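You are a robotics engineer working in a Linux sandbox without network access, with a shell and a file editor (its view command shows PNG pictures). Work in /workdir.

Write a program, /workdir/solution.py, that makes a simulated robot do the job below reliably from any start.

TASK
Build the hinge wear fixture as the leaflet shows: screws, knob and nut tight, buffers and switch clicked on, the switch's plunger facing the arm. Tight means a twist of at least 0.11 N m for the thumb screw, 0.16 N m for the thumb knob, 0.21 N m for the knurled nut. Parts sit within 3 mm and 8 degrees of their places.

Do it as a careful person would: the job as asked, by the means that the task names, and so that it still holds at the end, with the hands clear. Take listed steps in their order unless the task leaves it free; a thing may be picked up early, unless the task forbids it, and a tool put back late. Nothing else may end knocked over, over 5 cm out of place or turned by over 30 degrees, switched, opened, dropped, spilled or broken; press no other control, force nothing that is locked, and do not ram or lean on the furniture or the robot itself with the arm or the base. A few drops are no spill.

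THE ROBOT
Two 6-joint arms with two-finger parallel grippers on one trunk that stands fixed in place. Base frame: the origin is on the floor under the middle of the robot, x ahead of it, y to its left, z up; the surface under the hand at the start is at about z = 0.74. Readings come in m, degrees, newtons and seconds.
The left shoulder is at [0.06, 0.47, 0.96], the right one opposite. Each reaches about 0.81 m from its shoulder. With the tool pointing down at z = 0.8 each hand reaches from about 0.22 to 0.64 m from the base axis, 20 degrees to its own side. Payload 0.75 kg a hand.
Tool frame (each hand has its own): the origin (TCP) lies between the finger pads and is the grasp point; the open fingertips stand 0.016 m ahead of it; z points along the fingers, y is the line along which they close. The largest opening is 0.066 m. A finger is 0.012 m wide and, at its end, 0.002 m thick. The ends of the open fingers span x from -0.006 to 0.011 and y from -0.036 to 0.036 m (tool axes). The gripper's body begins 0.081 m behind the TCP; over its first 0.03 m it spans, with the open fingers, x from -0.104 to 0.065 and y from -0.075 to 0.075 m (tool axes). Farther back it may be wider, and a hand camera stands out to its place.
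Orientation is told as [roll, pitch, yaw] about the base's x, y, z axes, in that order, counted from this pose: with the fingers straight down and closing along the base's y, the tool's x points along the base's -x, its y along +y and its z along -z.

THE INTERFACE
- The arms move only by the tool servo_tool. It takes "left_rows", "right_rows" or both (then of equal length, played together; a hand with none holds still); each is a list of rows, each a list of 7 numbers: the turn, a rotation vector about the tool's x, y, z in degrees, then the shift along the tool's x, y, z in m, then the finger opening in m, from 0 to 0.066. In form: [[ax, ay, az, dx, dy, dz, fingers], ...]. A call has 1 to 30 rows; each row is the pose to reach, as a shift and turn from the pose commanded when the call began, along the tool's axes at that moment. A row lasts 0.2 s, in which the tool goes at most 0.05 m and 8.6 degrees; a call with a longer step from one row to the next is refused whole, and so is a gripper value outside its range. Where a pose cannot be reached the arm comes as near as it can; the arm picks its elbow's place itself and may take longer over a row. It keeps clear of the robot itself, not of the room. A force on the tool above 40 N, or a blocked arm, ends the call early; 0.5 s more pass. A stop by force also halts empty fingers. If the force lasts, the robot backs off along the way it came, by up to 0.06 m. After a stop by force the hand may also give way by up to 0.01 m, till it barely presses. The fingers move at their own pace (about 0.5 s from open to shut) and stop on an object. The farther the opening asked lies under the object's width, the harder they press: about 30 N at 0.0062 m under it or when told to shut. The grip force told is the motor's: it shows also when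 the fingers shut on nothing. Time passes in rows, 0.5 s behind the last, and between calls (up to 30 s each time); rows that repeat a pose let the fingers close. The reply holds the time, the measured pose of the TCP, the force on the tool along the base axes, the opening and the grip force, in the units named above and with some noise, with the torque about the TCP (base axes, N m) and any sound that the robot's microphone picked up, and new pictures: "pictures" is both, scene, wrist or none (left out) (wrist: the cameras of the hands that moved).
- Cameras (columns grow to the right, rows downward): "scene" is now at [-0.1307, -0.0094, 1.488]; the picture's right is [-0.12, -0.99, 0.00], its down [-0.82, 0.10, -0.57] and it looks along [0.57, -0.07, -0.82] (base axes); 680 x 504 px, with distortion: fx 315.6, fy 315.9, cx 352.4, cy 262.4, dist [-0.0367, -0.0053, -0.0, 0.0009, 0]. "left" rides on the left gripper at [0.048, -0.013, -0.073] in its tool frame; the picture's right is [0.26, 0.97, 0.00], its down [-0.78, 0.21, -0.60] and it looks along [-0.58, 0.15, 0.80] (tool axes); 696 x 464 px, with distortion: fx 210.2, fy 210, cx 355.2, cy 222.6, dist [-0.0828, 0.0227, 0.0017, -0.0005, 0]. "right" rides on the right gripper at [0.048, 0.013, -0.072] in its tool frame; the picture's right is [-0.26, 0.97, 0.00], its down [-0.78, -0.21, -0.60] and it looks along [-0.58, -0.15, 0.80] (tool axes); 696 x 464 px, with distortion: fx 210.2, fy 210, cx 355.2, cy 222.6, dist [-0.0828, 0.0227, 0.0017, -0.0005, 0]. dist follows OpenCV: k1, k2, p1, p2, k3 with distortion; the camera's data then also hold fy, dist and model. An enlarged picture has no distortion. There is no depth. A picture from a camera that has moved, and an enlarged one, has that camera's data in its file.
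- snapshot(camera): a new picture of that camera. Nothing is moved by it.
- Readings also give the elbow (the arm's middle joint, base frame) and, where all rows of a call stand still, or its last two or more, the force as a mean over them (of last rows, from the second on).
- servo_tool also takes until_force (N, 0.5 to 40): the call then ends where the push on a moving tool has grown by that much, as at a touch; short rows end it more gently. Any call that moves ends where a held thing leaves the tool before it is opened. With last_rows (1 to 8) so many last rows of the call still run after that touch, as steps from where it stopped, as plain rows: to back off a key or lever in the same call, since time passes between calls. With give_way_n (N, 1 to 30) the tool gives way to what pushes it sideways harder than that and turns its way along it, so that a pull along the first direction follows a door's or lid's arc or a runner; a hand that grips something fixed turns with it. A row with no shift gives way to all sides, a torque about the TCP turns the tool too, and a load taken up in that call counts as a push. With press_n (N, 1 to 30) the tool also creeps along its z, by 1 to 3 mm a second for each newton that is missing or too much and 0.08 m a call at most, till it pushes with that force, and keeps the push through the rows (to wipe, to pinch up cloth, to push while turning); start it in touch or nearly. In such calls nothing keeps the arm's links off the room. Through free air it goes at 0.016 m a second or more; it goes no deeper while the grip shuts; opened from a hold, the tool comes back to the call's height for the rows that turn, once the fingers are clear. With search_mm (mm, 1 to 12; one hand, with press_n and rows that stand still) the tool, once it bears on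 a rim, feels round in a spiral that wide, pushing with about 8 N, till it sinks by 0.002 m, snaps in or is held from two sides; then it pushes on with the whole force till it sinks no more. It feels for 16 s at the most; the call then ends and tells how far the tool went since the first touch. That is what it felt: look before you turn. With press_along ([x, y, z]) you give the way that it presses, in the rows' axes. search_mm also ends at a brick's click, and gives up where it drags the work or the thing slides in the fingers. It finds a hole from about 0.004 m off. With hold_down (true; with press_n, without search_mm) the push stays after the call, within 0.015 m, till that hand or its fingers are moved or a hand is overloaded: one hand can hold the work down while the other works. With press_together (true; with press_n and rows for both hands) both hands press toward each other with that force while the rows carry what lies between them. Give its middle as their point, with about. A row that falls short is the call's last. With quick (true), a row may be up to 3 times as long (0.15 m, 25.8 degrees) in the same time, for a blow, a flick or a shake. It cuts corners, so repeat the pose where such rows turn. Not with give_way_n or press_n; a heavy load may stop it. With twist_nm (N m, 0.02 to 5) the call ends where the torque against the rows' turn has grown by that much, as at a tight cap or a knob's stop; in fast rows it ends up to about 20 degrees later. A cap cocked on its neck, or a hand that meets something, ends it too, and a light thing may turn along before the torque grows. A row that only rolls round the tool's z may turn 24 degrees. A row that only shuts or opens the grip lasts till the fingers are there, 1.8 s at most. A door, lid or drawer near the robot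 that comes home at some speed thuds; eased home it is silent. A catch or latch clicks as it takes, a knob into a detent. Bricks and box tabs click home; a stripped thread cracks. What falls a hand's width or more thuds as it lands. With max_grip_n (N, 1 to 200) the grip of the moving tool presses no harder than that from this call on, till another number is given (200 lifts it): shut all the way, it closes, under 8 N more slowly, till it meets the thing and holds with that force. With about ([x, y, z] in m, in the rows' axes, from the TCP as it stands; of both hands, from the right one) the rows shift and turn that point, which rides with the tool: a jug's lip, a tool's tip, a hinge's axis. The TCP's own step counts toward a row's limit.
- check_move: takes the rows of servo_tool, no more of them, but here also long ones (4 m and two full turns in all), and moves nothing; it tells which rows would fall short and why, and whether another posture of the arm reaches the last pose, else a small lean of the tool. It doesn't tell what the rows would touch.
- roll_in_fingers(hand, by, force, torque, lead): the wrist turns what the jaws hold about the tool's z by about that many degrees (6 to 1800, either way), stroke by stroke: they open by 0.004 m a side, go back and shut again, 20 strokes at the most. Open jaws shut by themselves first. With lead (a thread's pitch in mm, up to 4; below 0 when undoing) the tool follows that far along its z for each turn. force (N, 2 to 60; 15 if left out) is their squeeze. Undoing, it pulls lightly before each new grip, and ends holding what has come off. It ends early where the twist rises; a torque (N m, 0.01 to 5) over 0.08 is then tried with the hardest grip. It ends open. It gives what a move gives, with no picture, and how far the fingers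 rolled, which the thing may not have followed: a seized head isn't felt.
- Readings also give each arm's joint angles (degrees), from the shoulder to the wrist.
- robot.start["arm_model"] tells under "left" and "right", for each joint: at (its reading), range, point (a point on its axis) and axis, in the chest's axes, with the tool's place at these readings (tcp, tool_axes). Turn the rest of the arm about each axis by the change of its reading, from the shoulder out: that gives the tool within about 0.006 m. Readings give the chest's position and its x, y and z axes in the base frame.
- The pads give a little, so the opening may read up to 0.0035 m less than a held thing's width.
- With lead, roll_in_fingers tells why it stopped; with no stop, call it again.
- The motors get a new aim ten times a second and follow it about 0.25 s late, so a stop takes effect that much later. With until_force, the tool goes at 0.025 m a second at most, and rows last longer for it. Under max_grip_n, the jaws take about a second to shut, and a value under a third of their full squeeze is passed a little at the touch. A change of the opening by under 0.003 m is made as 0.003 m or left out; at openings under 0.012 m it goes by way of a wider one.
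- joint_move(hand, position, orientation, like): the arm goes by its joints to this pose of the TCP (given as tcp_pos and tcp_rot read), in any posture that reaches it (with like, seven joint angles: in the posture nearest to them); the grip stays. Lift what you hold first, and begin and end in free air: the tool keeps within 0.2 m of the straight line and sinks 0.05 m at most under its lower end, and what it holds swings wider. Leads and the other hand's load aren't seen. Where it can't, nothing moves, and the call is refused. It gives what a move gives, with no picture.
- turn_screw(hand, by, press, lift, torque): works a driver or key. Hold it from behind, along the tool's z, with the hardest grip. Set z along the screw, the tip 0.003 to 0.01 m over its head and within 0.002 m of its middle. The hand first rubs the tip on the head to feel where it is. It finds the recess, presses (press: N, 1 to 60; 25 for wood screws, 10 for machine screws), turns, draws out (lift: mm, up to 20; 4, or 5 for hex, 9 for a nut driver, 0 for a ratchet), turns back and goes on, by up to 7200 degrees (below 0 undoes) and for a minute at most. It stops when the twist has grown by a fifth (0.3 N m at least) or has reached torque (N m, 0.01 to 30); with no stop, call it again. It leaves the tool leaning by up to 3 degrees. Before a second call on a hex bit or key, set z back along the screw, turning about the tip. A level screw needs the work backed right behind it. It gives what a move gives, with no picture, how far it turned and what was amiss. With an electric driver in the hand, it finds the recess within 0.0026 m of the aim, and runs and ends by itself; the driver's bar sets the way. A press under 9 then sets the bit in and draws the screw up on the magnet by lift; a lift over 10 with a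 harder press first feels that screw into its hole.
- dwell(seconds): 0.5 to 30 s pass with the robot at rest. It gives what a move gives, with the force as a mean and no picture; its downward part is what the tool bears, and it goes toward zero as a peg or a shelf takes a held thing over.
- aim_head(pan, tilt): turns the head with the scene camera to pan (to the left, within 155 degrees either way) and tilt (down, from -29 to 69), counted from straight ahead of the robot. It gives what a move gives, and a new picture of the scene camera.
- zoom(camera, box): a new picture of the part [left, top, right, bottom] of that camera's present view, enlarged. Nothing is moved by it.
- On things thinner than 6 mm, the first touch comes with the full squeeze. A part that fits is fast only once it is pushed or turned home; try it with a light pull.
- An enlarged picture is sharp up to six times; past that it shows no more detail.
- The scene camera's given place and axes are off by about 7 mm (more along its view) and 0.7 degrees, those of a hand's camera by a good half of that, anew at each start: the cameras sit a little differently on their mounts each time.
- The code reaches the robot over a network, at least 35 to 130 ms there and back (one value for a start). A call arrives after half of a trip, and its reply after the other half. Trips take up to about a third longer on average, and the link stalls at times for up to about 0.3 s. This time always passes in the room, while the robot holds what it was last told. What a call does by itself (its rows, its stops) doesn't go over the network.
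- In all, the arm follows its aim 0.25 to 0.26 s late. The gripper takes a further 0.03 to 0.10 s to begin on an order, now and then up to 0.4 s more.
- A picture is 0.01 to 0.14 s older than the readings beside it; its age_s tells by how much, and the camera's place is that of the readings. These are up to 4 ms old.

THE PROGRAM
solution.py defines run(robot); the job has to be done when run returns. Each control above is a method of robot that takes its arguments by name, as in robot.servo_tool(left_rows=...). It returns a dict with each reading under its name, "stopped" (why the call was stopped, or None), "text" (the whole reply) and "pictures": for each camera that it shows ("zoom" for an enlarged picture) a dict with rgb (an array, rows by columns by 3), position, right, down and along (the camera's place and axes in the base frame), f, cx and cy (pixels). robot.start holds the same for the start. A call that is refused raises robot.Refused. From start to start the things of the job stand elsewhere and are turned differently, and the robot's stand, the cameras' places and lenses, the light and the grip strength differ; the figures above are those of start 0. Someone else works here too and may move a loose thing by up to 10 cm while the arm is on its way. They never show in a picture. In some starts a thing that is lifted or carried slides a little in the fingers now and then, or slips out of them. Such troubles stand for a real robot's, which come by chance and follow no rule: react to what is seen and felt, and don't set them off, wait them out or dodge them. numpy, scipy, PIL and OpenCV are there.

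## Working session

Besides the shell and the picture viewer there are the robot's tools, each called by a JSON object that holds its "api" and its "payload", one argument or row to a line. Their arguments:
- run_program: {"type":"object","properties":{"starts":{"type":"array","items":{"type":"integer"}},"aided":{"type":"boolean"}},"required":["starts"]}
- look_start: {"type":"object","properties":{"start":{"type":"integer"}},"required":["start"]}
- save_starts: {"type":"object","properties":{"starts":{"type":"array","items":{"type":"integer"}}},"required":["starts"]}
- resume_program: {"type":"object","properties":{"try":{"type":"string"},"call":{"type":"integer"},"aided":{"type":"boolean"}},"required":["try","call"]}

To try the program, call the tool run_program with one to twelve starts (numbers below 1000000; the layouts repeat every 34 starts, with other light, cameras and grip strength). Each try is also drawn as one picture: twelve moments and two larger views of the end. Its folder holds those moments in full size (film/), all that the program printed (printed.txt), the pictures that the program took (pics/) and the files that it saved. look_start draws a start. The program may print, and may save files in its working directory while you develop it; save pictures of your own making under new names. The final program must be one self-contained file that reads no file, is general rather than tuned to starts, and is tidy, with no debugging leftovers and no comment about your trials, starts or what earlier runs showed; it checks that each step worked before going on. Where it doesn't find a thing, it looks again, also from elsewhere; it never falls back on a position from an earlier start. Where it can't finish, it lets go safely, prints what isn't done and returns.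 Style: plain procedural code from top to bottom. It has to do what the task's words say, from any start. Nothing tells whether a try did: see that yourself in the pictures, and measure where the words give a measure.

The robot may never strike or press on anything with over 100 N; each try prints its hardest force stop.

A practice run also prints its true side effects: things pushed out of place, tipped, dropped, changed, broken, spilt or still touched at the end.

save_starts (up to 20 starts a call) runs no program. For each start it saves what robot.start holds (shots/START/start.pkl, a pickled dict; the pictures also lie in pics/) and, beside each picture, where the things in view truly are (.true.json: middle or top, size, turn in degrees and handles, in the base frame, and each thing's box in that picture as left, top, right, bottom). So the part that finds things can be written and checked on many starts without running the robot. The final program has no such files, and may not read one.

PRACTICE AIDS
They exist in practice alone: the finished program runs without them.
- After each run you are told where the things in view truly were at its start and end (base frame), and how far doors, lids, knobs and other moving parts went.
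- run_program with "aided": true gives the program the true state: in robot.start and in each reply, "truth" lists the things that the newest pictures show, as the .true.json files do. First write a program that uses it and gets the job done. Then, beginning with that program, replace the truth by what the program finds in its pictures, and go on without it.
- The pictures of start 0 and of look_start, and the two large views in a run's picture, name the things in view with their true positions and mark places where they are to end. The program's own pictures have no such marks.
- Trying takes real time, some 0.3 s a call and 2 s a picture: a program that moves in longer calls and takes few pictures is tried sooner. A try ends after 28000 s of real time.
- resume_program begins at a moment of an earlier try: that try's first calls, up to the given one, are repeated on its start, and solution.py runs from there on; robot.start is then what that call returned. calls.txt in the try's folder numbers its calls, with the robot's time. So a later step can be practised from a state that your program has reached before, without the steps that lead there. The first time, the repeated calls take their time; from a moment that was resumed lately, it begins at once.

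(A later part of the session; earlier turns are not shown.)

```bash
cd /workdir; sed -n 620,1290p solution.py
```

```text
    state.fixture, state.scene_error = state.things["fixture"], np.eye(4)
    state.chance, state.setbacks, state.room = np.random.default_rng(0), 0, None
    for hand in HANDS:
        q, picture = read_joints(hand, robot.start), robot.start["pictures"][hand]
        state.arms[hand] = Record(errors=np.zeros(24), opening=FULL_OPENING, held=None,
                                  mount=inverse(forward(hand, q)) @ told_pose(picture),
                                  lens=make_view(picture["rgb"], None, picture["f"], (picture["cx"], picture["cy"])))
    take_readings(robot.start)
    for hand in HANDS:
        anchor(hand)
        travel(hand, [parking(hand)])


# ---------------------------------------------------------------------------------- calibration

# The likely errors of an arm: its base, its joint readings, their growth with load, its camera's mount.
ARM_ERRORS = np.r_[0.4, 0.4, 0.3, 5, 5, 6, 0.01, 0.8, 0.8, 1.5, 1.5, 4,
                   0.001, 0.05, 0.08, 0.2, 0.2, 0.001, 0.5, 0.5, 0.5, 3, 3, 3]


def tool_poses(bearing, tilt, spin):
    """Tool orientations whose fingers lean by tilt from straight down toward the bearing."""
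    return turn("z", bearing) @ turn("y", 180 - np.asarray(tilt)) @ turn("z", spin)


def grid(*values):
    return [v.ravel() for v in np.meshgrid(*values, indexing="ij")]


def comfortable(q):
    """Whether joint angles keep away from the limits and from the stretched postures."""
    with np.errstate(invalid="ignore"):
        return np.all((q > [-110, -50, 27, -100, 14, -162]) & (q < [110, 67.5, 150, 100, 118, 162]), axis=-1)


def sighting(view, found, T, slack):
    """A fit of a thing whose pose is T, with the weights of its errors in the camera's frame."""
    to_camera = inverse(view.T)
    R, p = to_camera[:3, :3], to_camera[:3, 3]
    change = np.block([[R, np.zeros((3, 3))], [np.radians(np.cross(p, R.T).T), R]])
    noise = change @ found.spread @ change.T + np.diag(np.repeat(slack, 3) ** 2)
    return Record(seen=to_camera @ found.T, weights=inverse(np.linalg.cholesky(noise)))


def solve_calibration():
    """Finds the errors of both arms and the fixture's pose that explain all sightings best."""
    def unpack(x):
        errors = dict(zip(HANDS, x[:48].reshape(2, 24) * ARM_ERRORS))
        return errors, state.first_guess @ from_twist(np.array([0, 0, 3, 20, 20, 0]) * x[[48, 48, 48, 49, 50, 48]])

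    def residuals(x):
        errors, fixture = unpack(x)
        result = [x]
        for hand, arm in state.arms.items():
            mount = from_twist(errors[hand][18:]) @ arm.mount
            result.append(arm.fingers.weights @ to_twist(arm.fingers.seen @ mount))
            if arm.sightings:
                cameras = camera_pose(hand, np.array([s.q for s in arm.sightings]), errors[hand])
                misses = to_twist(np.array([s.seen for s in arm.sightings]) @ inverse(fixture) @ cameras)
                misses = np.einsum("nij,nj->ni", np.array([s.weights for s in arm.sightings]), misses)
                result.append(misses.ravel())
        return np.concatenate(result)

    x = state.calibration
    for repeat in range(3):
        r = residuals(x)
        J = np.array([residuals(x + 1e-4 * step) - r for step in np.eye(len(x))]).T / 1e-4
        sizes = np.mean(r[len(x):].reshape(-1, 6) ** 2, 1) if repeat else np.zeros((len(r) - len(x)) // 6)
        trust = np.r_[np.ones(len(x)), np.repeat(1 + sizes / 4, 6) ** -0.5]
        x = x - np.linalg.lstsq(J * trust[:, None], r * trust, rcond=None)[0]
    state.calibration = x
    errors, state.fixture.T = unpack(x)
    for hand, arm in state.arms.items():
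        arm.errors = errors[hand]


def sight_fingers(hand):
    set_opening(hand, 30)
    T, shape = true_tool(hand), finger_shape(state.arms[hand].gap)
    view = hand_view(hand, moved(T, corners(shape)), 10)
    view.blockers = []
    found = fit(view, shape, T, freedom(T[:3, 3], 0.5, 3), search=40, widths=(8, 4, 2, 1, 1))
    state.arms[hand].fingers = sighting(view, found, T, (0.1, 0.5))


def calibration_postures(hand, count):
    """Postures as unlike each other as can be, from which the hand's camera sees the fixture."""
    target = moved(state.fixture.T, [0, 0, 30])
    side, tilt, spin, distance = grid((-50, -25, 0, 25, 50), (0, 15, 30, 45, 60), range(-135, 136, 45), (230, 300, 400))
    T = tool_poses(heading(target - SHOULDER[hand]) + side, tilt, spin)
    sight = state.arms[hand].mount[:3, 3] + distance[:, None] * [-0.17, 0, 0.985]
    T[:, :3, 3] = target - np.einsum("nij,nj->ni", T[:, :3, :3], sight)
    q = joints_for(hand, T)
    body = np.array([T @ [x, y, -100, 1] for x in (-104, 65) for y in (-75, 75)])
    free = (T[:, 2, 3] > 150) & (body[..., 2].min(0) > 150) & (body[..., 0].max(0) < target[0] + 60)
    q = q[comfortable(q) & free & (abs(q[:, 3]) < 60) & (T[:, 1, 3] * np.sign(SHOULDER[hand][1]) > -80)]
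    scaled = q * [2, 2, 1.5, 1, 1.5, 0.6]
    chosen = [np.argmin(length(scaled - scaled.mean(0), axis=1))]
    while len(chosen) < count:
        chosen.append(np.argmax(length(scaled[:, None] - scaled[chosen], axis=2).min(1)))
    return [q[chosen[0]]] + sorted(q[chosen[1:]], key=lambda angles: angles[5])


def calibrate():
    """Learns the errors of both arms from pictures of the fixture."""
    fixture = state.fixture
    state.first_guess, state.calibration = fixture.T, np.zeros(51)
    for hand, arm in state.arms.items():
        arm.sightings = []
        sight_fingers(hand)
        arm.opening = FULL_OPENING
    solve_calibration()
    for hand, arm in state.arms.items():
        for q in calibration_postures(hand, 10):
            travel(hand, [q])
            view = hand_view(hand, moved(fixture.T, corners(fixture.shape)), 25)
            errors = np.vstack([freedom(view.T[:3, 3], 3, 10), freedom(fixture.T[:3, 3], 1, 3)])
            found = Record(support=0)
            for roll, search in ((0, 0), (0, 70), (5, 0), (-5, 0), (5, 70), (-5, 70)):
                if found.support < 0.8:
                    start = view.T @ turn("z", roll) @ inverse(view.T) @ fixture.T
                    found = best_fit([found, fit(view, fixture.shape, start, errors, search, WIDE)])
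            if found.support > 0.7 and found.count > 100:
                arm.sightings.append(sighting(view, found, fixture.T, (0.06, 0.25)))
                arm.sightings[-1].q = arm.q
                solve_calibration()
        travel(hand, [parking(hand)])
        if len(arm.sightings) < 4:
            raise Trouble(f"the {hand} hand's camera does not make out the fixture")


# ------------------------------------------------------------------------------------- planning

MAP_SIZE = (1520, 740)
PAD = np.array([3.1, 0, 10])
FINGER_END = filled([-1.9, 8.1, 0, 1.7, 15.7], [-16.2, 16.3, 3.9, 18, -25], 5)
FINGER_ROOT = np.vstack([filled([-18, 19, 3, 20, -30], [-27, 27, 0, 28, -48], 10),
                         filled([-27, 27, 0, 28, -58], [-22, 22, 0, 28, -80], 12)])
GRIPPER_BODY = np.vstack([filled([*sides, z0], [*sides, z1], 18) for *sides, z0, z1 in (
    (-22, 22, -75, 75, -81, -110), (-104, -35, -26, 26, -85, -135), (30, 65, -28, 28, -68, -100),
    (-35, 35, -35, 35, -125, -230))])


def map_pixels(points):
    """Where points lie in the map of the table, which has a pixel for each mm."""
    return [760, 880] - np.asarray(points)[..., 1::-1]


def map_cells(points):
    pixels = np.clip(map_pixels(points), 0, np.array(MAP_SIZE) - 1).astype(int)
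    return pixels[..., 1], pixels[..., 0]


def paint(image, pixels, value):
    return cv2.fillConvexPoly(image, cv2.convexHull(np.rint(pixels).astype(np.int32)), value)


def height_map(things):
    heights = np.zeros(MAP_SIZE[::-1], np.float32)
    for points in sorted((moved(thing.T, piece.points) for thing in things for piece in thing.solids),
                         key=lambda points: points[:, 2].max()):
        paint(heights, map_pixels(points), round(points[:, 2].max()))
    return heights


def placed(*left_out):
    """The things whose places are known."""
    return [thing for thing in state.things.values()
            if thing.T is not None and not any(thing is other for other in left_out)]


def map_room(*left_out, obstacles=None):
    """Maps, for each height, how far it is sideways to the nearest obstacle."""
    heights = np.maximum(height_map(obstacles or placed(*left_out)), state.surroundings)
    state.levels = np.unique(heights)
    state.room = np.array([np.minimum(cv2.distanceTransform((heights < level).astype(np.uint8), cv2.DIST_L2, 3), 99)
                           for level in np.r_[state.levels, np.inf]], np.uint8)


def room(poses, points, margin=0.0):
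    """The least sideways room that the points have in each of the poses, with a margin all round."""
    points = np.einsum("nij,kj->nki", poses[:, :3, :3], points, optimize=True) + poses[:, None, :3, 3]
    layers = np.searchsorted(state.levels, points[..., 2] - margin)
    return state.room[(layers, *map_cells(points))].min(1) - float(margin)


def pair(points, opening):
    points = points + [0, opening / 2, 0]
    return np.vstack([points, points * [1, -1, 1]])


def gripper_room(tools, opening):
    return np.min([room(tools, pair(FINGER_END, opening)), room(tools, pair(FINGER_ROOT, opening), 2),
                   room(tools, GRIPPER_BODY, 7)], axis=0)


def hand_room(hand, tools):
    """The room that the hand, and what it holds, has at the tool poses."""
    arm = state.arms[hand]
    free = gripper_room(tools, max(arm.gap, arm.opening))
    return np.minimum(free, room(tools @ arm.grip, arm.held.cloud)) if arm.held else free


def roomiest(tool, width, spare):
    """The opening, at most by the spare over the width, that leaves the fingers most room on both their sides."""
    openings = widened(width, np.arange(5, spare + 1, 2))
    free = np.minimum.accumulate([gripper_room(tool[None], opening)[0] for opening in openings])
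    return openings[np.argmax(np.minimum(np.minimum(free + 2, 7), (openings - width) / 2) + openings / 100)]


def crowding(free):
    return np.where(free < 1, np.inf, (np.maximum(14 - free, 0) / 6) ** 2)


def grazes(tools, opening):
    """Whether the fingertips, on shutting a little, pass closely over anything but the table."""
    return (tools[:, 2, 3] > 24) & (room(shift(z=-3.5) @ tools, pair(FINGER_END, opening - 8)) < 1)


def posture_costs(hand, tools, rise):
    """How awkward it is for the arm to be at the tool poses and to rise from them."""
    low, high = joints_for(hand, tools), joints_for(hand, shift(z=rise) @ tools)
    strain = np.maximum(45 - np.minimum(low[:, 2], high[:, 2]), 0) / 14
    strain = np.c_[strain, np.maximum(abs(low - [0, 0, 0, 0, 70, 0]) - [90, 90, 140, 40, 35, 130], 0) / 25]
    return np.where(comfortable(low) & comfortable(high), (strain ** 2).sum(1), np.inf)


def tool_costs(tools, openings, rise, steepest=0.1):
    """What it costs each hand to be at the tool poses; infinite where it cannot, or the fingers close too steeply."""
    tilts, slopes = 180 - lean(tools), abs(tools[..., 2, 1])
    costs = np.full((2,) + tilts.shape, np.inf)
    level = (slopes < steepest) & (tilts < 62)
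    for k, hand in enumerate(HANDS):
        costs[k][level] = posture_costs(hand, tools[level], rise) + (tilts[level] / 40) ** 2 + 25 * slopes[level] ** 2
    for opening in set(np.ravel(openings)):
        reached = np.isfinite(costs).any(0) & (openings == opening)
        chunks = np.array_split(tools[reached], 1 + reached.sum() // 1000)
        costs[:, reached] += np.concatenate([crowding(gripper_room(chunk, opening)) + 4 * grazes(chunk, opening)
                                             for chunk in chunks])
    return costs + state.chance.uniform(0, state.setbacks, costs.shape)


def grasps(thing):
    """The tool poses, in the thing's frame, that hold it without running into it, their widths and their flaws."""
    found, planes = [], [piece.planes for piece in thing.solids]
    for grip in [*thing.grips, *thing.spare_grips] if lean(thing.T) > 3 else thing.grips:
        turns = grip.turns @ turn("y", 180 - np.r_[-170:181:10, -15, 15])[:, None]
        points = np.vstack([pair(np.vstack([FINGER_END, FINGER_ROOT]), grip.width + 9), GRIPPER_BODY])
        for T in shift(*grip.point) @ turns.reshape(-1, 4, 4) @ shift(*-PAD):
            if all((moved(T, points) @ p[:, :3].T + p[:, 3]).max(1).min() > 3.5 for p in planes):
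                end_on = max(abs(angle_between(T[:3, :3] @ [-0.48, 0, 0.88], np.array([0, 0, 1.0])) - 90) - 55, 0)
                found.append((T, grip.width, grip.flaw + (end_on / 10) ** 2 * (0.05 if thing.stands else 1)))
    if thing.round:
        found += [(shift(*thing.middle) @ turn("x", side) @ shift(*-PAD), thing.height, 0) for side in (90, -90)]
    return [np.array(column) for column in zip(*found)]


def widened(width, spare):
    return np.minimum(width + spare, FULL_OPENING)


def holds(thing, poses, choices, openings, rise, steepest=0.1):
    """For each pose of the thing, hand and grasp: the least cost, and the tool pose that has it."""
    spins = turn("z", np.arange(0, 360, 15) if thing.round else [0])
    tools = poses[:, None, None] @ spins[:, None] @ choices
    costs = tool_costs(tools, openings, rise, steepest).transpose(1, 2, 0, 3)
    best = tools[np.arange(len(poses))[:, None, None], costs.argmin(1), np.arange(len(choices))]
    return costs.min(1).reshape(len(poses), -1), best.reshape(len(poses), -1, 4, 4)


def upside_down(thing):
    return shift(z=thing.height) @ turn("y", 180)


def tumbled(thing):
    """Whether it is the door arm, and lies so that no grip can set it down upright."""
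    return thing.name == "door arm" and lean(thing.T) > 45


def resting_places(thing):
    """Free places on the table to set the thing down in, and what each costs."""
    spots = shift(*grid(range(260, 700, 20), range(-600, 601, 20), 0))
    reach = np.min([length(spots[:, :2, 3] - SHOULDER[hand][:2], axis=1) for hand in HANDS], axis=0)
    roomy = room(spots, np.array([[0, 0, 1.0]])) > 25 + min(thing.width, 40) / 2
    spots = spots[(reach > 340) & (reach < (640 if tumbled(thing) else 700)) & roomy]
    yaws = turn("z", np.arange(0, 360, 30))
    ways = [np.eye(4)] * thing.stands if thing.round else list(yaws @ shift(*-thing.middle[:2]))
    if thing.name == "switch" and lean(thing.T) > 120:
        ways += list(yaws @ shift(z=11) @ turn("x", -90) @ shift(z=-thing.middle[2]))
    if tumbled(thing):
        for way in turn("y", [0, 0, -17]) @ turn("x", [90, -90, 180]) @ shift(*-thing.middle):
            ways += list(yaws @ shift(z=-moved(way, thing.cloud)[:, 2].min()) @ way)
    if thing.round and (not thing.stands or lean(thing.T) > 120):
        ways += list(yaws @ shift(z=thing.width / 2) @ turn("y", 90) @ shift(z=-thing.middle[2]))
    if thing.round and lean(thing.T) > 120:
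        ways.append(upside_down(thing))
    places = spots[:, None] @ np.array(ways)
    flat, foot = places.reshape(-1, 4, 4), thing.cloud
    if tumbled(thing):  # with room to tip it over
< truncated lines 300-395 >
... > 5:
            go_to(hand, parking(hand))


def bring_over(hand, T):
    """Parks the other hand and takes this one to the tool pose."""
    park(*set(HANDS) - {hand})
    goal = joints_for(hand, T)
    if np.isnan(goal).any():
        raise Trouble("a place is out of reach")
    go_to(hand, goal)


# --------------------------------------------------------------------------------------- survey

# Colours against that of the table, as logarithms: brightness, red over green, blue over both.
COLOURS = {"table": (0, 0, 0), "shade": (-0.45, 0.01, -0.02), "grey": (0, -0.06, 0.17), "black": (-1, -0.07, 0.18),
           "navy": (-0.4, -0.28, 0.56), "blue": (-0.4, -0.48, 0.9), "green": (-0.6, -0.6, 0.03),
           "brass": (-0.1, 0.05, -0.34), "yellow": (-0.3, 0.11, -0.92), "gold": (-0.25, 0.17, -0.59),
           "wood": (-0.45, 0.22, -0.31), "copper": (-0.6, 0.44, -0.53), "orange": (-0.55, 0.52, -0.85),
           "red": (-0.8, 0.95, -0.47), "purple": (-0.45, 0.42, 0.6), "white": (0.28, -0.02, 0.06),
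           "glare": (0.1, -0.06, -0.16)}
COLOUR_NUMBERS = {name: number for number, name in enumerate(COLOURS)}
TAKEN = -1
LIKELY, SURE = 0.9, 1.3  # scores of a match
LEAFLET_HEIGHT = 280
DECK_EDGE, DECK_HEIGHT = 208, 62
SADDLE_HEIGHT = 16
# The rolls and pitches at which a part that is not round may lie when it is not upright.
TUMBLES = {"bracket": [(20, 0), (-20, 0), (0, 15), (0, -15), (105, 0), (-105, 0), (0, 99), (0, -124)],
           "door arm": [(20, 0), (-20, 0), (0, 9), (0, -9), (90, 0), (-90, 0)],
           "switch": [(90, 0), (-90, 0), (180, 0), (35, 0), (-35, 0), (0, 25), (0, -25), (0, 90), (0, -90)]}


def top_view(lens, camera):
    """Enlarged pictures of the table, joined to one as from straight above with a pixel for each mm."""
    eye, size = lens.T[:3, 3], np.array(lens.rgb.shape[1::-1])
    above = Record(T=shift(*eye) @ turn("z", -90) @ turn("x", 180), f=eye[2], centre=map_pixels(eye))
    pixels = project(lens, box(150, 880, -760, 760, 0, 0))
    low, high = np.maximum(pixels.min(0), 0), np.minimum(pixels.max(0), size)
    tile = (high - low) / [4, 2] + 8
    total, weights = 0, 1e-6
    for corner in np.transpose(grid(np.linspace(low[0], high[0] - tile[0], 4), (low[1], high[1] - tile[1]))):
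        view = zoomed(camera, np.r_[corner, corner + tile], lens.T)
        rays = np.array([[1, 0, -view.centre[0]], [0, 1, -view.centre[1]], [0, 0, view.f]])
        H = [[above.f, 0, above.centre[0]], [0, above.f, above.centre[1]], [0, 0, 1]] \
            @ (inverse(above.T) @ view.T)[:3, :3] @ rays
        rows, columns = (np.minimum(np.arange(n), np.arange(n)[::-1]) for n in view.rgb.shape[:2])
        weight = cv2.warpPerspective(np.minimum.outer(rows, columns).astype(np.float32), H, MAP_SIZE)[..., None]
        total = total + weight * cv2.warpPerspective(view.rgb, H, MAP_SIZE, flags=cv2.INTER_CUBIC)
        weights = weights + weight
    return make_view((total / weights).astype(np.uint8), above.T, above.f, above.centre)


def colour_numbers(view):
    """The nearest known colour for each pixel of a top view; off the table, the pixels count as taken."""
    colours = np.log(view.soft + 8) @ np.array([[1 / 3, 1, -0.5], [1 / 3, -1, -0.5], [1 / 3, 0, 1]], np.float32)
    small, lit = colours[::4, ::4], view.layers[::4, ::4, 0] > 60
    table = np.median(small[40:130, 40:340][lit[40:130, 40:340]], axis=0)
    for tolerance in (2.5, 1.5, 1):
        bare = length((small - table) / [0.14, 0.025, 0.04], axis=2)[..., None] < tolerance
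        sums = sum(cv2.GaussianBlur(np.dstack([small * bare, bare]), (0, 0), s) * k for s, k in ((8, 1), (40, 0.05)))
        table = sums[..., :3] / (sums[..., 3:] + 1e-9)
    colours = (colours - cv2.resize(table, MAP_SIZE)) * np.float32([0.25, 1.4, 1])
    known = np.float32(list(COLOURS.values())) * np.float32([0.25, 1.4, 1])
    numbers = (2 * colours @ known.T - (known ** 2).sum(1)).argmax(2).astype(np.int8)
    numbers[numbers == COLOUR_NUMBERS["white"]] = COLOUR_NUMBERS["grey"]
    bare = max(patches(length(colours, axis=2) < 0.06, 15), key=cv2.contourArea)
    numbers[paint(np.zeros(numbers.shape, np.uint8), bare, 1) == 0] = TAKEN
    return numbers


def coloured(numbers, colours):
    return np.isin(numbers, [COLOUR_NUMBERS[colour] for colour in colours.split("/")])


def patches(mask, width):
    """The outlines of the mask's areas that are wider than the width, holes counted in."""
    def outlines(image):
        return cv2.findContours(image, cv2.RETR_EXTERNAL, cv2.CHAIN_APPROX_SIMPLE)[0]

    whole = cv2.drawContours(np.zeros(mask.shape, np.uint8), outlines(mask.astype(np.uint8)), -1, 1, cv2.FILLED)
    kernel = cv2.getStructuringElement(cv2.MORPH_ELLIPSE, (width, width))
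    return [points[:, 0] for points in outlines(cv2.morphologyEx(whole, cv2.MORPH_OPEN, kernel))]


def sketch(view, thing, T):
    """The thing's silhouette, with 1 for its main colour and 2 for the other, and where that begins in the view."""
    pieces = sorted(thing.solids, key=lambda piece: moved(T, piece.middle)[2])
    pixels = [project(view, moved(T, piece.points)) for piece in pieces]
    low = np.floor(np.vstack(pixels).min(0)).astype(int) - 5
    image = np.zeros((np.ceil(np.vstack(pixels).max(0)).astype(int) + 6 - low)[::-1], np.uint8)
    for piece, points in zip(pieces, pixels):
        paint(image, points - low, 1 if piece is thing.solids[0] else len(thing.colours))
    return image, low


def window(low, shape):
    return np.ix_(*(np.clip(np.arange(a, a + n), 0, most - 1) for a, n, most in zip(low[::-1], shape, MAP_SIZE[::-1])))


def likeness(view, thing, T, reach):
    """How well the colours of a top view match the thing near the pose, and the pose that matches best."""
    image, low = sketch(view, thing, T)
    numbers = view.numbers[window(low - reach, np.add(image.shape, 2 * reach))]
    main, other, bare = (np.float32(coloured(numbers, c)) for c in (thing.colours[0], thing.colours[-1], "table"))
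    other *= 5 if thing.name == "switch" else 1
    kernel = np.ones((3, 3))
    core = cv2.erode(np.uint8(image == 1), kernel)
    rim = (cv2.dilate(image, kernel, iterations=4) > 0) & (cv2.dilate(image, kernel) == 0)
    scores = sum(cv2.matchTemplate(seen, np.float32(where), cv2.TM_CCORR)
                 for seen, where in ((main - bare / 2, core), (other - bare / 4, image == 2), (-main, rim)))
    row, column = np.unravel_index(scores.argmax(), scores.shape)
    scale = 1 - moved(T, thing.middle)[2] / view.f
    return scores.max() / (core.sum() + np.sum(image == 2)), shift((reach - row) * scale, (reach - column) * scale) @ T


def take_out(view, thing, bears):
    """Marks the pixels that the thing accounts for: where it may bear others, only those of its colour."""
    image, low = sketch(view, thing, thing.T)
    area = window(low, image.shape)
    numbers = view.numbers[area]
    for k, colour in enumerate(thing.colours):
        near = cv2.dilate(np.uint8(image == k + 1), np.ones((5, 5))) > 0
        numbers[near & coloured(numbers, colour) if bears or (k == 0 and not thing.width) else near] = TAKEN
    view.numbers[area] = numbers


def rested(view, thing, T):
    """The pose, moved along the line of sight till the thing rests on what is under it."""
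    eye, points = view.T[:3, 3], np.vstack([corners(thing.solids), thing.middle * [1, 1, 0]])
    for _ in range(2):
        at, ray = moved(T, points), eye - moved(T, thing.middle)
        T = shift(*ray / ray[2] * (view.ground[map_cells(at)] - at[:, 2]).max()) @ T
    return T


def attitudes(thing):
    """The ways in which the thing may lie, and how unlikely each is."""
    if not thing.round:
        ways = [(yaw, 0, 0) for yaw in range(0, 360, 4)]
        ways += [(yaw, roll, pitch) for yaw in range(0, 360, 12) for roll, pitch in TUMBLES.get(thing.name, ())]
        yaws, rolls, pitches = np.transpose(ways)
        return turn("z", yaws) @ turn("x", rolls) @ turn("y", pitches), 0.15 * ((rolls != 0) | (pitches != 0))
    yaws, tilts = grid(range(0, 360, 15), range(0, 91 if thing.even else 181, 15))
    possible = ((yaws == 0) | (tilts % 180 > 0)) & (thing.stands | (tilts > 40))
    yaws, tilts = yaws[possible], tilts[possible]
    return turn("z", yaws) @ turn("y", tilts), 0.11 * (tilts % 90 > 0) + 0.05 * (tilts != 90 * (not thing.stands))


def find(view, thing, least):
    """Looks for the thing all over a top view; gives its poses that score above the least, the best one first."""
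    main = np.float32(coloured(view.numbers, thing.colours[0]))
    size = np.sqrt(np.prod(np.sort(np.ptp(thing.solids[0].points, axis=0))[1:]))
    density = cv2.blur(cv2.blur(main, (int(size * 0.7),) * 2), (int(size * 0.5),) * 2)
    if "washer" in thing.name:
        density *= 1 + cv2.dilate(np.uint8(view.ground == SADDLE_HEIGHT), np.ones((31, 31)))
    turns, doubts = attitudes(thing)
    found = []
    for enough in (1.75, 1.75, 1.75, 1.75, 1.3, 1.3, 1.3, 1.3):
        row, column = np.unravel_index(density.argmax(), density.shape)
        if density[row, column] < 0.15 or any(entry[0] > enough for entry in found):
            break
        cv2.circle(density, (int(column), int(row)), int(size), 0, cv2.FILLED)
        starts = shift(880 - row, 760 - column) @ turns @ shift(*-thing.solids[0].middle)
        matches = [likeness(view, thing, rested(view, thing, T), int(0.35 * size + 6) + 60 * (thing.name == "door arm"))
                   for T in starts]
        scores = np.array([score for score, _ in matches]) - doubts
        if scores.max() < 0.2:
            continue
        scores += thing.round * (lean(turns) % 180 < 1)
        for _ in range(12 if thing.round else 4):
            k = scores.argmax()
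            T, tip = rested(view, thing, matches[k][1]), 5 if doubts[k] > 0.1 else 0.1
            errors = freedom(moved(T, thing.middle), (tip, tip, 4), (4, 4, 4))
            edges = fit(view, thing.shape, T, errors, 10, (3, 2, 1.5, 1, 0.7, 0.5))
            on_saddle = "washer" in thing.name and abs(T[2, 3] - SADDLE_HEIGHT) < 1 and doubts[k] == 0
            in_vain = sum(length(moved(T, thing.middle)[:2] - place[:2]) < 20 for place in thing.sought_at)
            score = likeness(view, thing, edges.T, 1)[0] + edges.support - doubts[k] + on_saddle / 2 - in_vain / 5
            found.append((score, rested(view, thing, tidied(thing, edges.T))))
            scores[differences(thing, turns, turns[k]) < 20] = -1
    found.sort(key=lambda entry: -entry[0])
    return [T for score, T in found if score > max(least, found[0][0] - 0.25)]


def differences(thing, poses, T):
    """By how many degrees the thing lies otherwise in the poses than in T."""
    return np.max([angle_between(poses[..., :3, k], T[:3, k]) for k in ((2,) if thing.round else (0, 2))], axis=0)


def note_surroundings(view):
    """Notes the robot's deck, and the leaflet and whatever else stands at the back, as obstacles."""
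    state.surroundings = np.zeros(MAP_SIZE[::-1], np.float32)
    lines = cv2.morphologyEx(np.log(view.layers[..., 0] + 8), cv2.MORPH_GRADIENT, np.ones((3, 3))) > 0.15
    lines &= cv2.dilate(np.uint8(view.numbers == TAKEN), np.ones((15, 15))) == 0
    marked = lines | (view.numbers > COLOUR_NUMBERS["shade"])
    for points in patches(np.pad(marked, ((1, 0), (0, 0)), constant_values=True), 61):
        if points[:, 1].min() < 5:
            paint(state.surroundings, points, LEAFLET_HEIGHT)
    state.surroundings = cv2.dilate(state.surroundings, np.ones((11, 11)))
    paint(state.surroundings, map_pixels(box(0, DECK_EDGE, -760, 760, 0, 0)), DECK_HEIGHT)


def read_table(view, whole, least=LIKELY):
    """Finds the things that have no known place in a top view.

    In a reading of the whole table, the fixture is among them. Any other one also seeks on top of what is built.
    """
    view.numbers, view.ground = colour_numbers(view), np.zeros(MAP_SIZE[::-1], np.float32)
    if whole:
        state.spare = cv2.distanceTransform(np.uint8(view.numbers != TAKEN), cv2.DIST_L2, 3)
    for thing in sorted(state.things.values(), key=lambda thing: thing.T is None and thing is not state.fixture):
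        if thing is state.fixture and whole:
            poses = find(view, thing, least)
            if not poses:
                raise Trouble("the fixture is not to be seen")
            thing.T = poses[0] if thing.T is None else thing.T
            move_fixture(poses[0])
        elif thing.T is None:
            thing.guesses = find(view, thing, least)
            if not thing.guesses:
                continue
            thing.T = thing.guesses[0]
        bears = not whole and (thing is state.fixture or thing.base)
        take_out(view, thing, bears)
        view.blockers.append((thing.shape, thing.T, 1.0))
        if bears or not thing.width:
            view.ground = np.maximum(view.ground, cv2.erode(height_map([thing]), np.ones((5, 5))))
        if thing is state.fixture:
            if whole:
                note_surroundings(view)
            view.numbers[state.surroundings > 0] = TAKEN


def scene_view():
    park(*HANDS)
    pan = (0, 15, -15)[state.setbacks % 3] if state.fixture.T is None else 0
    picture = state.robot.aim_head(pan=pan, tilt=55)["pictures"]["scene"]
    T = state.scene_error @ told_pose(picture)
    return top_view(make_view(picture["rgb"], T, picture["f"], (picture["cx"], picture["cy"])), "scene")


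def survey():
    """Finds the fixture and all loose things anew."""
    view = scene_view()
    for thing in placed(state.fixture):
        thing.T = thing.T if thing.base else None
    read_table(view, True)
    if len(placed()) < len(state.things):
        read_table(view, False, SURE)
    first, second = state.things["first screw"], state.things["second screw"]
    if not first.base and second.T is not None and centre(second)[2] > STEPS["bracket"].seat[2, 3]:
        # A screw that has fallen on the bracket is in the other one's way, so it goes in first.
        first.T, first.guesses, second.T, second.guesses = second.T, second.guesses, first.T, first.guesses


def look_for(thing):
    """Looks for a thing that the head's camera has missed, from above with the hands' cameras."""
    views = []
    for hand, x, y in product(HANDS, (420, 560), (80, 330)):
        if thing.T is None:
            arm = state.arms[hand]
            tools = tool_poses(*grid(range(-90, 91, 15), (15, 30), range(0, 360, 15)))
            tools[:, :3, 3] = [x, y * np.sign(SHOULDER[hand][1]), 340] - (tools @ arm.mount)[:, :3, 3]
            bring_over(hand, tools[np.argmin(posture_costs(hand, tools, 0) - lean(tools @ arm.mount) / 5)])
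            arm.lens.T = camera_pose(hand)
            views.append(top_view(arm.lens, hand))
            read_table(views[-1], False, SURE)
    for view in views:
        if thing.T is None:
            read_table(view, False)
    if thing.T is None:
        raise Trouble(f"the {thing.name} is nowhere to be seen")


# ------------------------------------------------------------------------------------- handling
```

```bash
cd /workdir; sed -n 918,1016p solution.py
```

```text
    if tumbled(thing):  # with room to tip it over
        foot = np.vstack([foot[::2] + step for step in ((0, 0, 0), (0, 0, -27), (0, 27, 0), (0, -27, 0))])
    points = np.einsum("nij,kj->nki", flat[:, :3, :3], foot) + flat[:, None, :3, 3]
    free = np.minimum(state.room[1], state.spare)[map_cells(points)].min(1)
    costs = crowding(free - 15.0).reshape(places.shape[:2])
    costs += 2 * (lean(places) > 45) + length(spots[:, None, :2, 3] - thing.T[:2, 3], axis=2) / 300
    usable = np.flatnonzero(np.isfinite(costs).any(1))
    if not len(usable):
        raise Trouble("there is no room on the table")
    xy = spots[usable, :2, 3]
    shared = np.max([length(xy - SHOULDER[hand][:2], axis=1) for hand in HANDS], axis=0) < 730
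    spacings = (250 + abs(xy[:, 1])) / (1 + 1.5 * shared) * state.chance.uniform(1, 1 + state.setbacks / 4, len(xy))
    chosen = [np.argmin(length(xy - [400, 0], axis=1))]
    for _ in range(39):
        chosen.append(np.argmax(length(xy[:, None] - xy[chosen], axis=2).min(1) / spacings))
    chosen = np.unique(usable[chosen])
    usable = np.isfinite(costs[chosen])
    return places[chosen][usable], costs[chosen][usable]


def route(thing, seat, aside):
    """The first move of the cheapest way to bring the thing to the seat, if need be by way of the table.

    With aside, the move has to end on the table.
    """
    task, (choices, widths, flaws) = STEPS[thing.name], grasps(thing)
    ends = shift(z=max(task.stop, 3)) @ np.array([seat, seat @ upside_down(thing)][:1 + thing.even])
    map_room(thing, obstacles=aside and built_before(thing, seat))
    last, last_tools = holds(thing, ends, choices, widened(widths, 6), task.depth + 20 - task.stop)
    map_room(thing)
    steepest = 0.75 if thing.spare_grips else 0.6
    first, first_tools = holds(thing, thing.T[None], choices, widened(widths, 10), 45, steepest)
    if not np.isfinite(first).any() or state.setbacks > 1:
        tight, tight_tools = holds(thing, thing.T[None], choices, widened(widths, 5), 25, steepest)
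        first_tools = np.where(np.isfinite(first)[..., None, None], first_tools, tight_tools)
        first = np.minimum(first, tight + 8)
    off_centre = length((choices @ np.r_[PAD, 1])[:, :2] - thing.grips[0].point[:2], axis=1) * (widths > PIN_WIDTH)
    first = first[0] + np.tile(2 * (widths != thing.width) + 3 * (off_centre > 20), 2)
    last += np.tile(flaws, 2)
    if aside:
        last += np.repeat([4 * (seat[1, 3] * SHOULDER[hand][1] < 0) for hand in HANDS], len(choices))
    places, costs, tools, to_go = ends, last, last_tools, np.zeros(len(ends))
    if aside or (first + last).min() > 6:
        spots, extra = resting_places(thing)
        more, more_tools = holds(thing, spots, choices, widened(widths, 10), 45)
        places, costs, tools = np.vstack([ends, spots]), np.vstack([last, more]), np.vstack([last_tools, more_tools])
        to_go = np.r_[to_go, (100 if aside else np.inf) + extra]
        for _ in range(3):
            onward = (more + (costs + to_go[:, None]).min(0)).min(1)
            to_go[len(ends):] = np.minimum(to_go[len(ends):], onward + extra + 6)
        to_go[:len(ends)] = np.inf if aside else 0
    total = first + costs + to_go[:, None]
    for hand, by_pin in zip(HANDS, np.kron(np.eye(2), widths == PIN_WIDTH) > 0):
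        # What hangs by a pin swings round if it is tilted on the way.
        place, grasp = np.nonzero(np.isfinite(total) & by_pin)
        halfway = (joints_for(hand, first_tools[0, grasp]) + joints_for(hand, tools[place, grasp])) / 2
        total[place, grasp] += (lean(true_tool(hand, halfway) @ inverse(choices[grasp % len(choices)])) / 12) ** 2
    place, grasp = np.unravel_index(total.argmin(), total.shape)
    if not np.isfinite(total.min()):
        raise Trouble(f"there is no way to take the {thing.name} to its place")
    return Record(hand=HANDS[grasp // len(choices)], pick=first_tools[0, grasp], put=tools[place, grasp],
                  width=widths[grasp % len(choices)], place=places[place], final=place < len(ends))


def cheapest(tools, costs):
    """The hand and the tool pose with the least cost."""
    if not np.isfinite(costs.min()):
        raise Trouble("neither hand has the reach and the room")
    hand, k = np.unravel_index(costs.argmin(), costs.shape)
    return HANDS[hand], tools[k]


def go_to(hand, goal):
    """Moves to the joint readings through free air."""
    arm = state.arms[hand]
    map_room(arm.held)
    paths = []
    for start_lift, end_lift, drawn_in in zip(*grid((0, 6, 12, 20), (0, 6, 12, 20), (0, 1))):
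        a, b = arm.q - [0, start_lift, 0, 0, 0, 0], goal - [0, end_lift, 0, 0, 0, 0]
        middle = (a + b) / 2
        middle[1:3] = np.array([-5, 95]) if drawn_in else middle[1:3]
        path = np.array([arm.q, a, middle, b, goal])
        tools = true_tool(hand, np.linspace(path[:-1], path[1:], 33, axis=1).reshape(-1, 6))
        steps = length(np.diff(tools @ [0, 33, 15, 1], axis=0), axis=1)
        danger = (np.maximum(25 - hand_room(hand, shift(z=-14) @ tools[1:]), 0) / 6) ** 2
        danger[danger > 0] += 200 * (hand_room(hand, tools[1:][danger > 0]) < 4)
        if arm.held and arm.width == PIN_WIDTH:
            danger += (lean(tools[1:] @ arm.grip) / 30) ** 2
        paths.append(((1 + danger) @ (steps + 0.1) + 3 * (start_lift + end_lift), path))
    path = min(paths, key=lambda entry: entry[0])[1]
    travel(hand, [q for q, before in zip(path[1:], path) if length(q - before) > 0] or [goal], 0.7)
    anchor(hand)


def park(*hands):
    for hand in hands:
        if length(state.arms[hand].q - parking(hand)) > 5:
            go_to(hand, parking(hand))
```

```bash
cd /workdir; sed -n 1290,1680p solution.py
```

```text
def centre(thing):
    return moved(thing.T, thing.middle)


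def tidied(thing, T):
    """The pose with an even thing's top up, a nearly upright one upright, and a round one's y axis level."""
    if thing.even and lean(T) > 90:
        T = T @ upside_down(thing)
    if min(lean(T), 180 - lean(T)) < min(6, 520 / np.ptp(thing.cloud, axis=0).max()):
        middle = moved(T, thing.middle)
        T = shift(*middle) @ aligning(T[:3, 2], np.array([0, 0, np.sign(T[2, 2])])) @ shift(*-middle) @ T
    elif thing.round:
        T = T @ turn("z", heading(T[2, :2]))
    return T


def move_fixture(T):
    change = T @ inverse(state.fixture.T)
    for thing in placed():
        if thing is state.fixture or thing.base:
            thing.T = change @ thing.T


def in_the_way(*left_out):
    """What may hide a thing from a camera, apart from the things left out."""
    return [(thing.shape, thing.T, 1.0) for thing in placed(*left_out)] \
        + [(arm.held.shape, true_tool(hand) @ arm.grip, 1.5) for hand, arm in state.arms.items() if arm.held]


def pixels_per_mm(view, point):
    return view.f / length(point - view.T[:3, 3])


def shank_support(view, thing, T):
    """How well the thing's shank or pin shows where the pose has it."""
    shape = [solid(thing.solids[0].points, seen=False), *thing.solids[1:]]
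    return fit(view, shape, T, freedom(T[:3, 3], 0.5, 0.3), 0, (2, 1)).support


def may_have_fallen(door_arm):
    return state.setbacks > 0 or lean(door_arm.T) > 2


def merit(found):
    return found.count * (found.support - 0.6)


def fit_fallen(views, door_arm):
    """The best fit of the door arm in the views, if it may lie on other things and any way up."""
    pivot, bar = door_arm.solids[0].middle, [door_arm.shape[0], *door_arm.shape[-2:]]
    level = shift(*moved(door_arm.T, pivot)) @ turn("z", heading(door_arm.T[:3, 0]))
    errors = freedom(level[:3, 3], (10, 8, 4), (10, 10, 12), level)
    rises, pitches, rolls = grid((-25, 0, 25), (-16, 0, 16), range(0, 180, 30))
    starts = shift(z=rises) @ level @ turn("y", pitches) @ turn("x", rolls) @ shift(*-pivot)
    bars = []
    for k, T in enumerate(starts):
        view = views[(k + k // 6) % len(views)]
        T = fit(view, bar, T, errors, int(35 * pixels_per_mm(view, level[:3, 3])), (12, 8)).T
        bars.append(fit(views[0], bar, T, errors, 0, (16, 12, 8, 6, 4, 3, 2), views[1:]))
    flips = shift(*pivot) @ turn("z", [0, 0, 180, 180]) @ turn("x", [0, 180, 0, 180]) @ shift(*-pivot)
    fits = [fit(views[0], door_arm.shape, found.T @ flip, errors, 0, (6, 4, 3, 2, 1.5), views[1:])
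            for found in sorted(bars, key=merit)[-6:] for flip in flips]
    return max(fits, key=lambda found: merit(found) + 10 * min(moved(found.T, door_arm.cloud)[:, 2].min() + 5, 0))


def examine(door_arm):
    """Looks from three sides at how the door arm lies."""
    map_room()
    tools, costs = leaning_tools([centre(door_arm)], FULL_OPENING, 10, 140)
    views = []
    for _ in range(3):
        hand, tool = cheapest(tools, costs)
        costs += np.maximum(200 - length(tools[:, :3, 3] - tool[:3, 3], axis=1), 0) / 8
        costs[HANDS.index(hand)] -= 3
        state.arms[hand].opening = FULL_OPENING
        bring_over(hand, tool)
        views.append(hand_view(hand, moved(door_arm.T, door_arm.cloud), 40))
        views[-1].blockers += in_the_way(door_arm)
    found = fit_fallen(views, door_arm)
    if found.support < 0.68:
        door_arm.sought_at.append(centre(door_arm))
        raise Trouble("the door arm is not where it was")
    door_arm.T = tidied(door_arm, found.T)


def spot(hand, thing, slack):
    """Finds a thing within slack of its place in the hand's camera, and tells how it has moved."""
    view = hand_view(hand, moved(thing.T, thing.cloud), 2 * slack + 4)
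    view.blockers += in_the_way(thing)
    old, before = thing.T, centre(thing)

    def attempt(T, tip):
        middle = moved(T, thing.middle)
        return fit(view, thing.shape, T, freedom(middle, (tip, tip, 6), (slack, slack, 2)),
                   int(1.4 * slack * pixels_per_mm(view, middle)), (8, 6, 4, 3, 2, 1.5, 1))

    found = attempt(old, 0.5 if abs(wrapped(4 * lean(old))) < 12 or thing.name == "door arm" else 5)
    others = thing.guesses[1:6] if found.support < (0.9 if thing.round else 0.75) else []
    least = 0.45 if thing.base else 0.6
    if thing.name == "door arm":
        others, least = [], 0.55 if may_have_fallen(thing) else 0.85
    elif found.support < 0.7 and thing.round and not thing.base:
        turns = attitudes(thing)[0]
        others += [shift(*before) @ R @ shift(*-thing.middle) for R in turns[::len(turns) // 40 | 1]]
    elif found.support < 0.7 and not thing.base:
        pivot = thing.solids[0].middle
        rolls, pitches = grid(range(-24, 25, 12), range(-20, 21, 10))
        others += list(old @ shift(*pivot) @ turn("x", rolls) @ turn("y", pitches) @ shift(*-pivot))
    for T in others:
        other = attempt(T, 8)
        found = other if other.support > found.support + 0.05 else found
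    if not thing.stands and not thing.base:  # a screw's head looks much the same from either end
        end_for_end = attempt(found.T @ shift(z=2 * thing.solids[0].middle[2]) @ turn("y", 180), 3)
        found = max(found, end_for_end, key=lambda way: way.support + shank_support(view, thing, way.T) / 2)
    if found.support < least:
        raise Trouble(f"the {thing.name} is not where it was")
    new = tidied(thing, found.T)
    axis = new[:3, 2] * (-1 if thing.even and new[:3, 2] @ old[:3, 2] < 0 else 1)
    swing = aligning(old[:3, 2], axis) if thing.round else pose((new @ inverse(old))[:3, :3], (0, 0, 0))
    change = shift(*moved(new, thing.middle)) @ swing @ shift(*-before)
    thing.T, thing.guesses = change @ old, []
    return change


def slide(hand, T, speed=0.3):
    """Moves along a straight line to the tool pose."""
    start = true_tool(hand)
    twist = to_twist(inverse(start) @ T)
    shares = np.linspace(0, 1, int(length(twist[3:]) / 12 + length(twist[:3]) / 8) + 2)[1:]
    goals = joints_for(hand, np.array([start @ from_twist(twist * share) for share in shares]))
    if np.isnan(goals).any():
        raise Trouble("a place is out of reach")
    travel(hand, goals, speed)


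def lower(hand, T):
    """Slides slowly to the tool pose, or as far as it goes."""
    with suppress(Blocked):
        slide(hand, T, 0.1)


def miss(hand, T):
    """How far the held thing's foot, else the pads' middle, is from where the tool pose would have it."""
    point = state.arms[hand].grip[:3, 3] if state.arms[hand].held else PAD
    return moved(true_tool(hand), point) - moved(T, point)


def settle(hand, T, tolerance, sag=0):
    """Comes down on the tool pose, again and again with a better aim, till it is met. Gives that aim."""
    aim = shift(z=sag) @ T
    for attempt in range(5):
        if attempt:
            aim = shift(*np.clip(miss(hand, T), -3, 3) * [-0.5, -0.5, -0.4] / attempt ** 0.4) @ aim
            slide(hand, shift(z=7) @ aim, 0.2)
        slide(hand, aim, 0.1)
        if length(miss(hand, T) / [1, 1, 3]) < tolerance:
            break
    return aim


def lift(hand):
    """Rises straight up till the fingers and what they hold are clear."""
    arm, tool = state.arms[hand], true_tool(hand)
    map_room(arm.held)
    heights = np.arange(25, 101, 5)
    tools = shift(z=heights) @ tool
    clear = (hand_room(hand, tools) > 14) & (gripper_room(tools, FULL_OPENING) > 8)
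    rise = heights[np.argmax(clear | (heights == 100))] + 12
    while rise > 0 and not joints_for(hand, shift(z=rise) @ tool)[2] > 18:
        rise -= 5
    slide(hand, shift(z=rise) @ tool)


def grips(hand, width):
    """Whether the fingers have shut on something that wide."""
    return abs(state.arms[hand].gap - width + 1.5) < 3.5


def check_hold(hand):
    """Measures how the held thing sits in the fingers."""
    arm = state.arms[hand]
    thing, tool = arm.held, true_tool(hand)
    if not grips(hand, arm.width):
        raise Trouble(f"the {thing.name} is not in the fingers")
    T = tool @ arm.grip
    view = hand_view(hand, moved(T, thing.cloud), 12)
    pad = moved(tool, PAD)

    def attempt(pivot, slack):
        errors = np.vstack([freedom(pad, (0.5, slack, 1), (slack, 0.4, slack), tool),
                            freedom(pad, (0, 0, 5 * (arm.width == PIN_WIDTH)), 0, T)])
        start = tool @ shift(*PAD) @ turn("y", pivot) @ shift(*-PAD) @ arm.grip
        return fit(view, thing.shape, start, errors, int(2 * slack * pixels_per_mm(view, pad)), (6, 4, 3, 2, 1.5, 1))

    found = attempt(0, 1.5)
    if found.support < 0.85:
        slipped = best_fit([attempt(pivot, 5) for pivot in (0, -10, 10, -22, 22)])
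        found = slipped if slipped.support > found.support + 0.08 else found
    if found.support < 0.25:
        raise Trouble(f"the {thing.name} sits badly in the fingers")
    arm.grip = inverse(tool) @ found.T


def pick(hand, thing, tool, width):
    """Takes the thing up with the tool pose, unless it turns out to lie otherwise than was thought."""
    arm, between_pads = state.arms[hand], moved(inverse(thing.T) @ tool, PAD)
    above = max(45, moved(thing.T, thing.cloud)[:, 2].max() - tool[2, 3] + 30)
    map_room(thing)
    arm.opening = roomiest(shift(z=22) @ tool, width, FULL_OPENING)
    bring_over(hand, shift(z=above) @ tool)
    thing.sought_at.append(centre(thing))
    change = spot(hand, thing, 12)
    if length(to_twist(change)[:3]) > 10:
        thing.sought_at.pop()
        thing.T = tidied(thing, thing.T)
        return False
    map_room(thing)
    tool = change @ tool
    slide(hand, shift(z=26) @ tool)
    tool = spot(hand, thing, 3) @ tool
    arm.opening = roomiest(tool, width, 17)
    slide(hand, shift(z=18) @ tool, 0.1)
    settle(hand, tool, 1.4)
    if miss(hand, tool)[2] > 9:
        raise Trouble(f"the fingers do not get round the {thing.name}")
    if miss(hand, tool)[2] > 3.5:
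        relax(hand)
    grip = inverse(true_tool(hand)) @ thing.T
    arm.grip = shift(y=-moved(grip, between_pads)[1]) @ grip
    arm.held, arm.width, arm.taken_at, thing.T, thing.base = thing, width, tool, None, None
    set_opening(hand, 0)
    if grips(hand, width):
        lift(hand)
    check_hold(hand)
    return True


def holding_pose(hand, place, planned):
    """The tool pose near the planned one that brings the held thing to the place."""
    arm = state.arms[hand]
    tools = place @ turn("z", np.arange(360.0) if arm.held.round else [0]) @ inverse(arm.grip)
    return tools[length(to_twist(inverse(planned) @ tools)[:, :3], axis=1).argmin()]


def let_go(hand):
    arm = state.arms[hand]
    thing, arm.held = arm.held, None
    thing.T = tidied(thing, true_tool(hand) @ arm.grip)
    set_opening(hand, arm.width + 7)
    lift(hand)


def touch_down(hand, tool):
    """Lowers the hand to the tool pose or, if that comes first, till it meets something."""
    slide(hand, shift(z=12) @ tool)
    for height in (6, 2, -2):
        lower(hand, shift(z=height) @ tool)
        if miss(hand, tool)[2] > height + 3:
            break


def put_down(hand, place, planned):
    thing = state.arms[hand].held
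    bring_over(hand, shift(z=40) @ planned)
    check_hold(hand)
    touch_down(hand, holding_pose(hand, place, planned))
    let_go(hand)
    thing.T = shift(z=place[2, 3] - thing.T[2, 3]) @ thing.T


def tipping_way(door_arm):
    """The level direction in which a push rolls the door arm towards its bottom."""
    way = turn("z", heading(door_arm.T[:3, 0]))[:3, 1]
    return way if way @ door_arm.T[:3, 2] < 0 else -way


def tip_over(door_arm):
    """Tips the door arm from its back onto its side, or from there onto its bottom, with a push of the fingertips."""
    way, points = tipping_way(door_arm), []
    for x in (60, 90, 120):
        section = moved(door_arm.T, box(x, x, -17, 17, 0, 12))
        points.append(np.r_[section.mean(0)[:2], section[:, 2].max() - 3] - (np.ptp(section @ way) / 2 + 17) * way)
    map_room()
    tools, costs = leaning_tools(points, 1, 45)
    hand, tool = cheapest(tools, costs + [posture_costs(hand, shift(*42 * way) @ tools, 30) for hand in HANDS])
    state.arms[hand].opening = FULL_OPENING
    bring_over(hand, shift(z=45) @ tool)
    change = spot(hand, door_arm, 12)
    if length(to_twist(change)[:3]) < 12:
        set_opening(hand, 0)
        settle(hand, change @ tool, 1.4)
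        slide(hand, shift(*36 * way) @ change @ tool, 0.05)
        lift(hand)
        survey()


def has_room_to_tip(door_arm):
    map_room(door_arm)
    points = moved(door_arm.T, door_arm.cloud)
    points = np.vstack([points + step * tipping_way(door_arm) for step in (0, 20, 40)])
    return np.minimum(state.room[1], state.spare)[map_cells(points)].min() > 2


def fetch(thing, seat, aside=False):
    """Gets the thing into a hand in a way that suits the seat; with aside, onto a free place of the table."""
    for _ in range(9):
        look_for(thing)
        if thing.name == "door arm" and may_have_fallen(thing):
            examine(thing)
        if tumbled(thing) and has_room_to_tip(thing):
            tip_over(thing)
            continue
        move = route(thing, seat, aside or tumbled(thing))
        if pick(move.hand, thing, move.pick, move.width):
            thing.sought_at = []
            if thing.even and lean(move.place) > 135:
                state.arms[move.hand].grip = state.arms[move.hand].grip @ upside_down(thing)
            if not move.final:
                put_down(move.hand, move.place, move.put)
            if move.final or aside:
                return move
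    raise Trouble(f"the {thing.name} does not come to lie well")


def sight_fixture(hand, target):
    """Measures where the fixture lies from the hand as it stands, most closely at the target, which moves with it."""
    fixture = state.fixture
    view = hand_view(hand, target + np.array(box(-80, 80, -80, 80, 20 - target[2], 10)), 0)
    view.blockers += in_the_way(fixture)
    errors = freedom(target, (0.3, 0.3, 1), (2, 2, 2))
    found = fit(view, fixture.shape, fixture.T, errors, 20, (5, 3, 2, 1.5, 1))
    others = []
    if found.support < 0.99:
        starts = shift(*np.vstack([circle(4.5, 0)[::4], circle(9, 0)[::4]]).T) @ fixture.T
        others += [fit(view, fixture.shape, T, errors, 0, (5, 3, 2, 1)) for T in starts]
    if found.support < 0.75:
        others.append(fit(view, fixture.shape, fixture.T, freedom(target, (0.3, 0.3, 4), (8, 8, 2)), 50, WIDE[3:]))
    for other in others:
        found = other if other.strength > found.strength + 0.015 + 1 / (other.count + 1) else found
    if found.count < 20:
        return target
    if found.support < 0.5:
        raise Trouble("the fixture is not where it was")
    target = moved(found.T @ inverse(fixture.T), target)
    move_fixture(found.T)
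    return target


def sight_base(hand, base, target):
    """Measures the fixture, and then more closely the part of it that takes the next one."""
    target = sight_fixture(hand, target)
    view = hand_view(hand, target + np.array(box(-22, 22, -22, 22, -15, 5)), 0)
    view.blockers += in_the_way(base)
    start = base.T
    if base.base:
        start = seat_of(base) @ turn("z", heading((inverse(seat_of(base)) @ base.T)[:3, 0]))
    errors = np.vstack([freedom(start[:3, 3], (0, 0, base.name == "door arm"), 0), freedom(target, 0, (0.7, 0.7, 1.2))])
    found = fit(view, base.shape, start, errors, 0, (12, 8, 6) * bool(base.base) + (4, 3, 2, 1.5, 1))
    sound = found.support > 0.5 and found.strain < 3.5
    if base.base:
        base.T = found.T if sound else start
    elif sound:
        move_fixture(found.T)


def viewing_pose(hand, entry, target, variety):
    """A tool pose over the entry from which the camera looks down on the target past the held thing."""
    arm = state.arms[hand]
    bearing, distance, height = grid(np.radians(range(0, 360, 30)), range(0, 71, 10), (14, 40, 70))
    tools = shift(distance * np.cos(bearing), distance * np.sin(bearing), height) @ entry
    costs = np.minimum(posture_costs(hand, tools, 10) + crowding(gripper_room(tools, arm.gap)), 99)
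    cameras = tools @ arm.mount
    sights = target - cameras[:, :3, 3]
    costs += distance / 10 + height / 25 + np.maximum(angle_between(sights, np.array([0, 0, -1.0])) - 48, 0) / 3
    costs += np.maximum(angle_between(sights, cameras[:, :3, 2]) - 35, 0) + state.chance.uniform(0, variety, len(tools))
    fingers = finger_shape(arm.gap) + finger_roots(arm.gap)
    around = target + np.vstack([circle(7, 0)[::2], circle(35, -10)[::2]])
    for k, tool in enumerate(tools):
        eye, points = arm.mount[:3, 3], moved(inverse(tool), around)
        to_thing = inverse(arm.grip)
        costs[k] += 20 * np.mean(hidden(fingers, eye, points, 1)
                                 | hidden(arm.held.shape, moved(to_thing, eye), moved(to_thing, points), 1))
    return tools[costs.argmin()]


# ---------------------------------------------------------------- bringing the fixture within reach

def footprint(T):
    return map_pixels(moved(T, box(-155, 155, -75, 75, 0, 0)))
```

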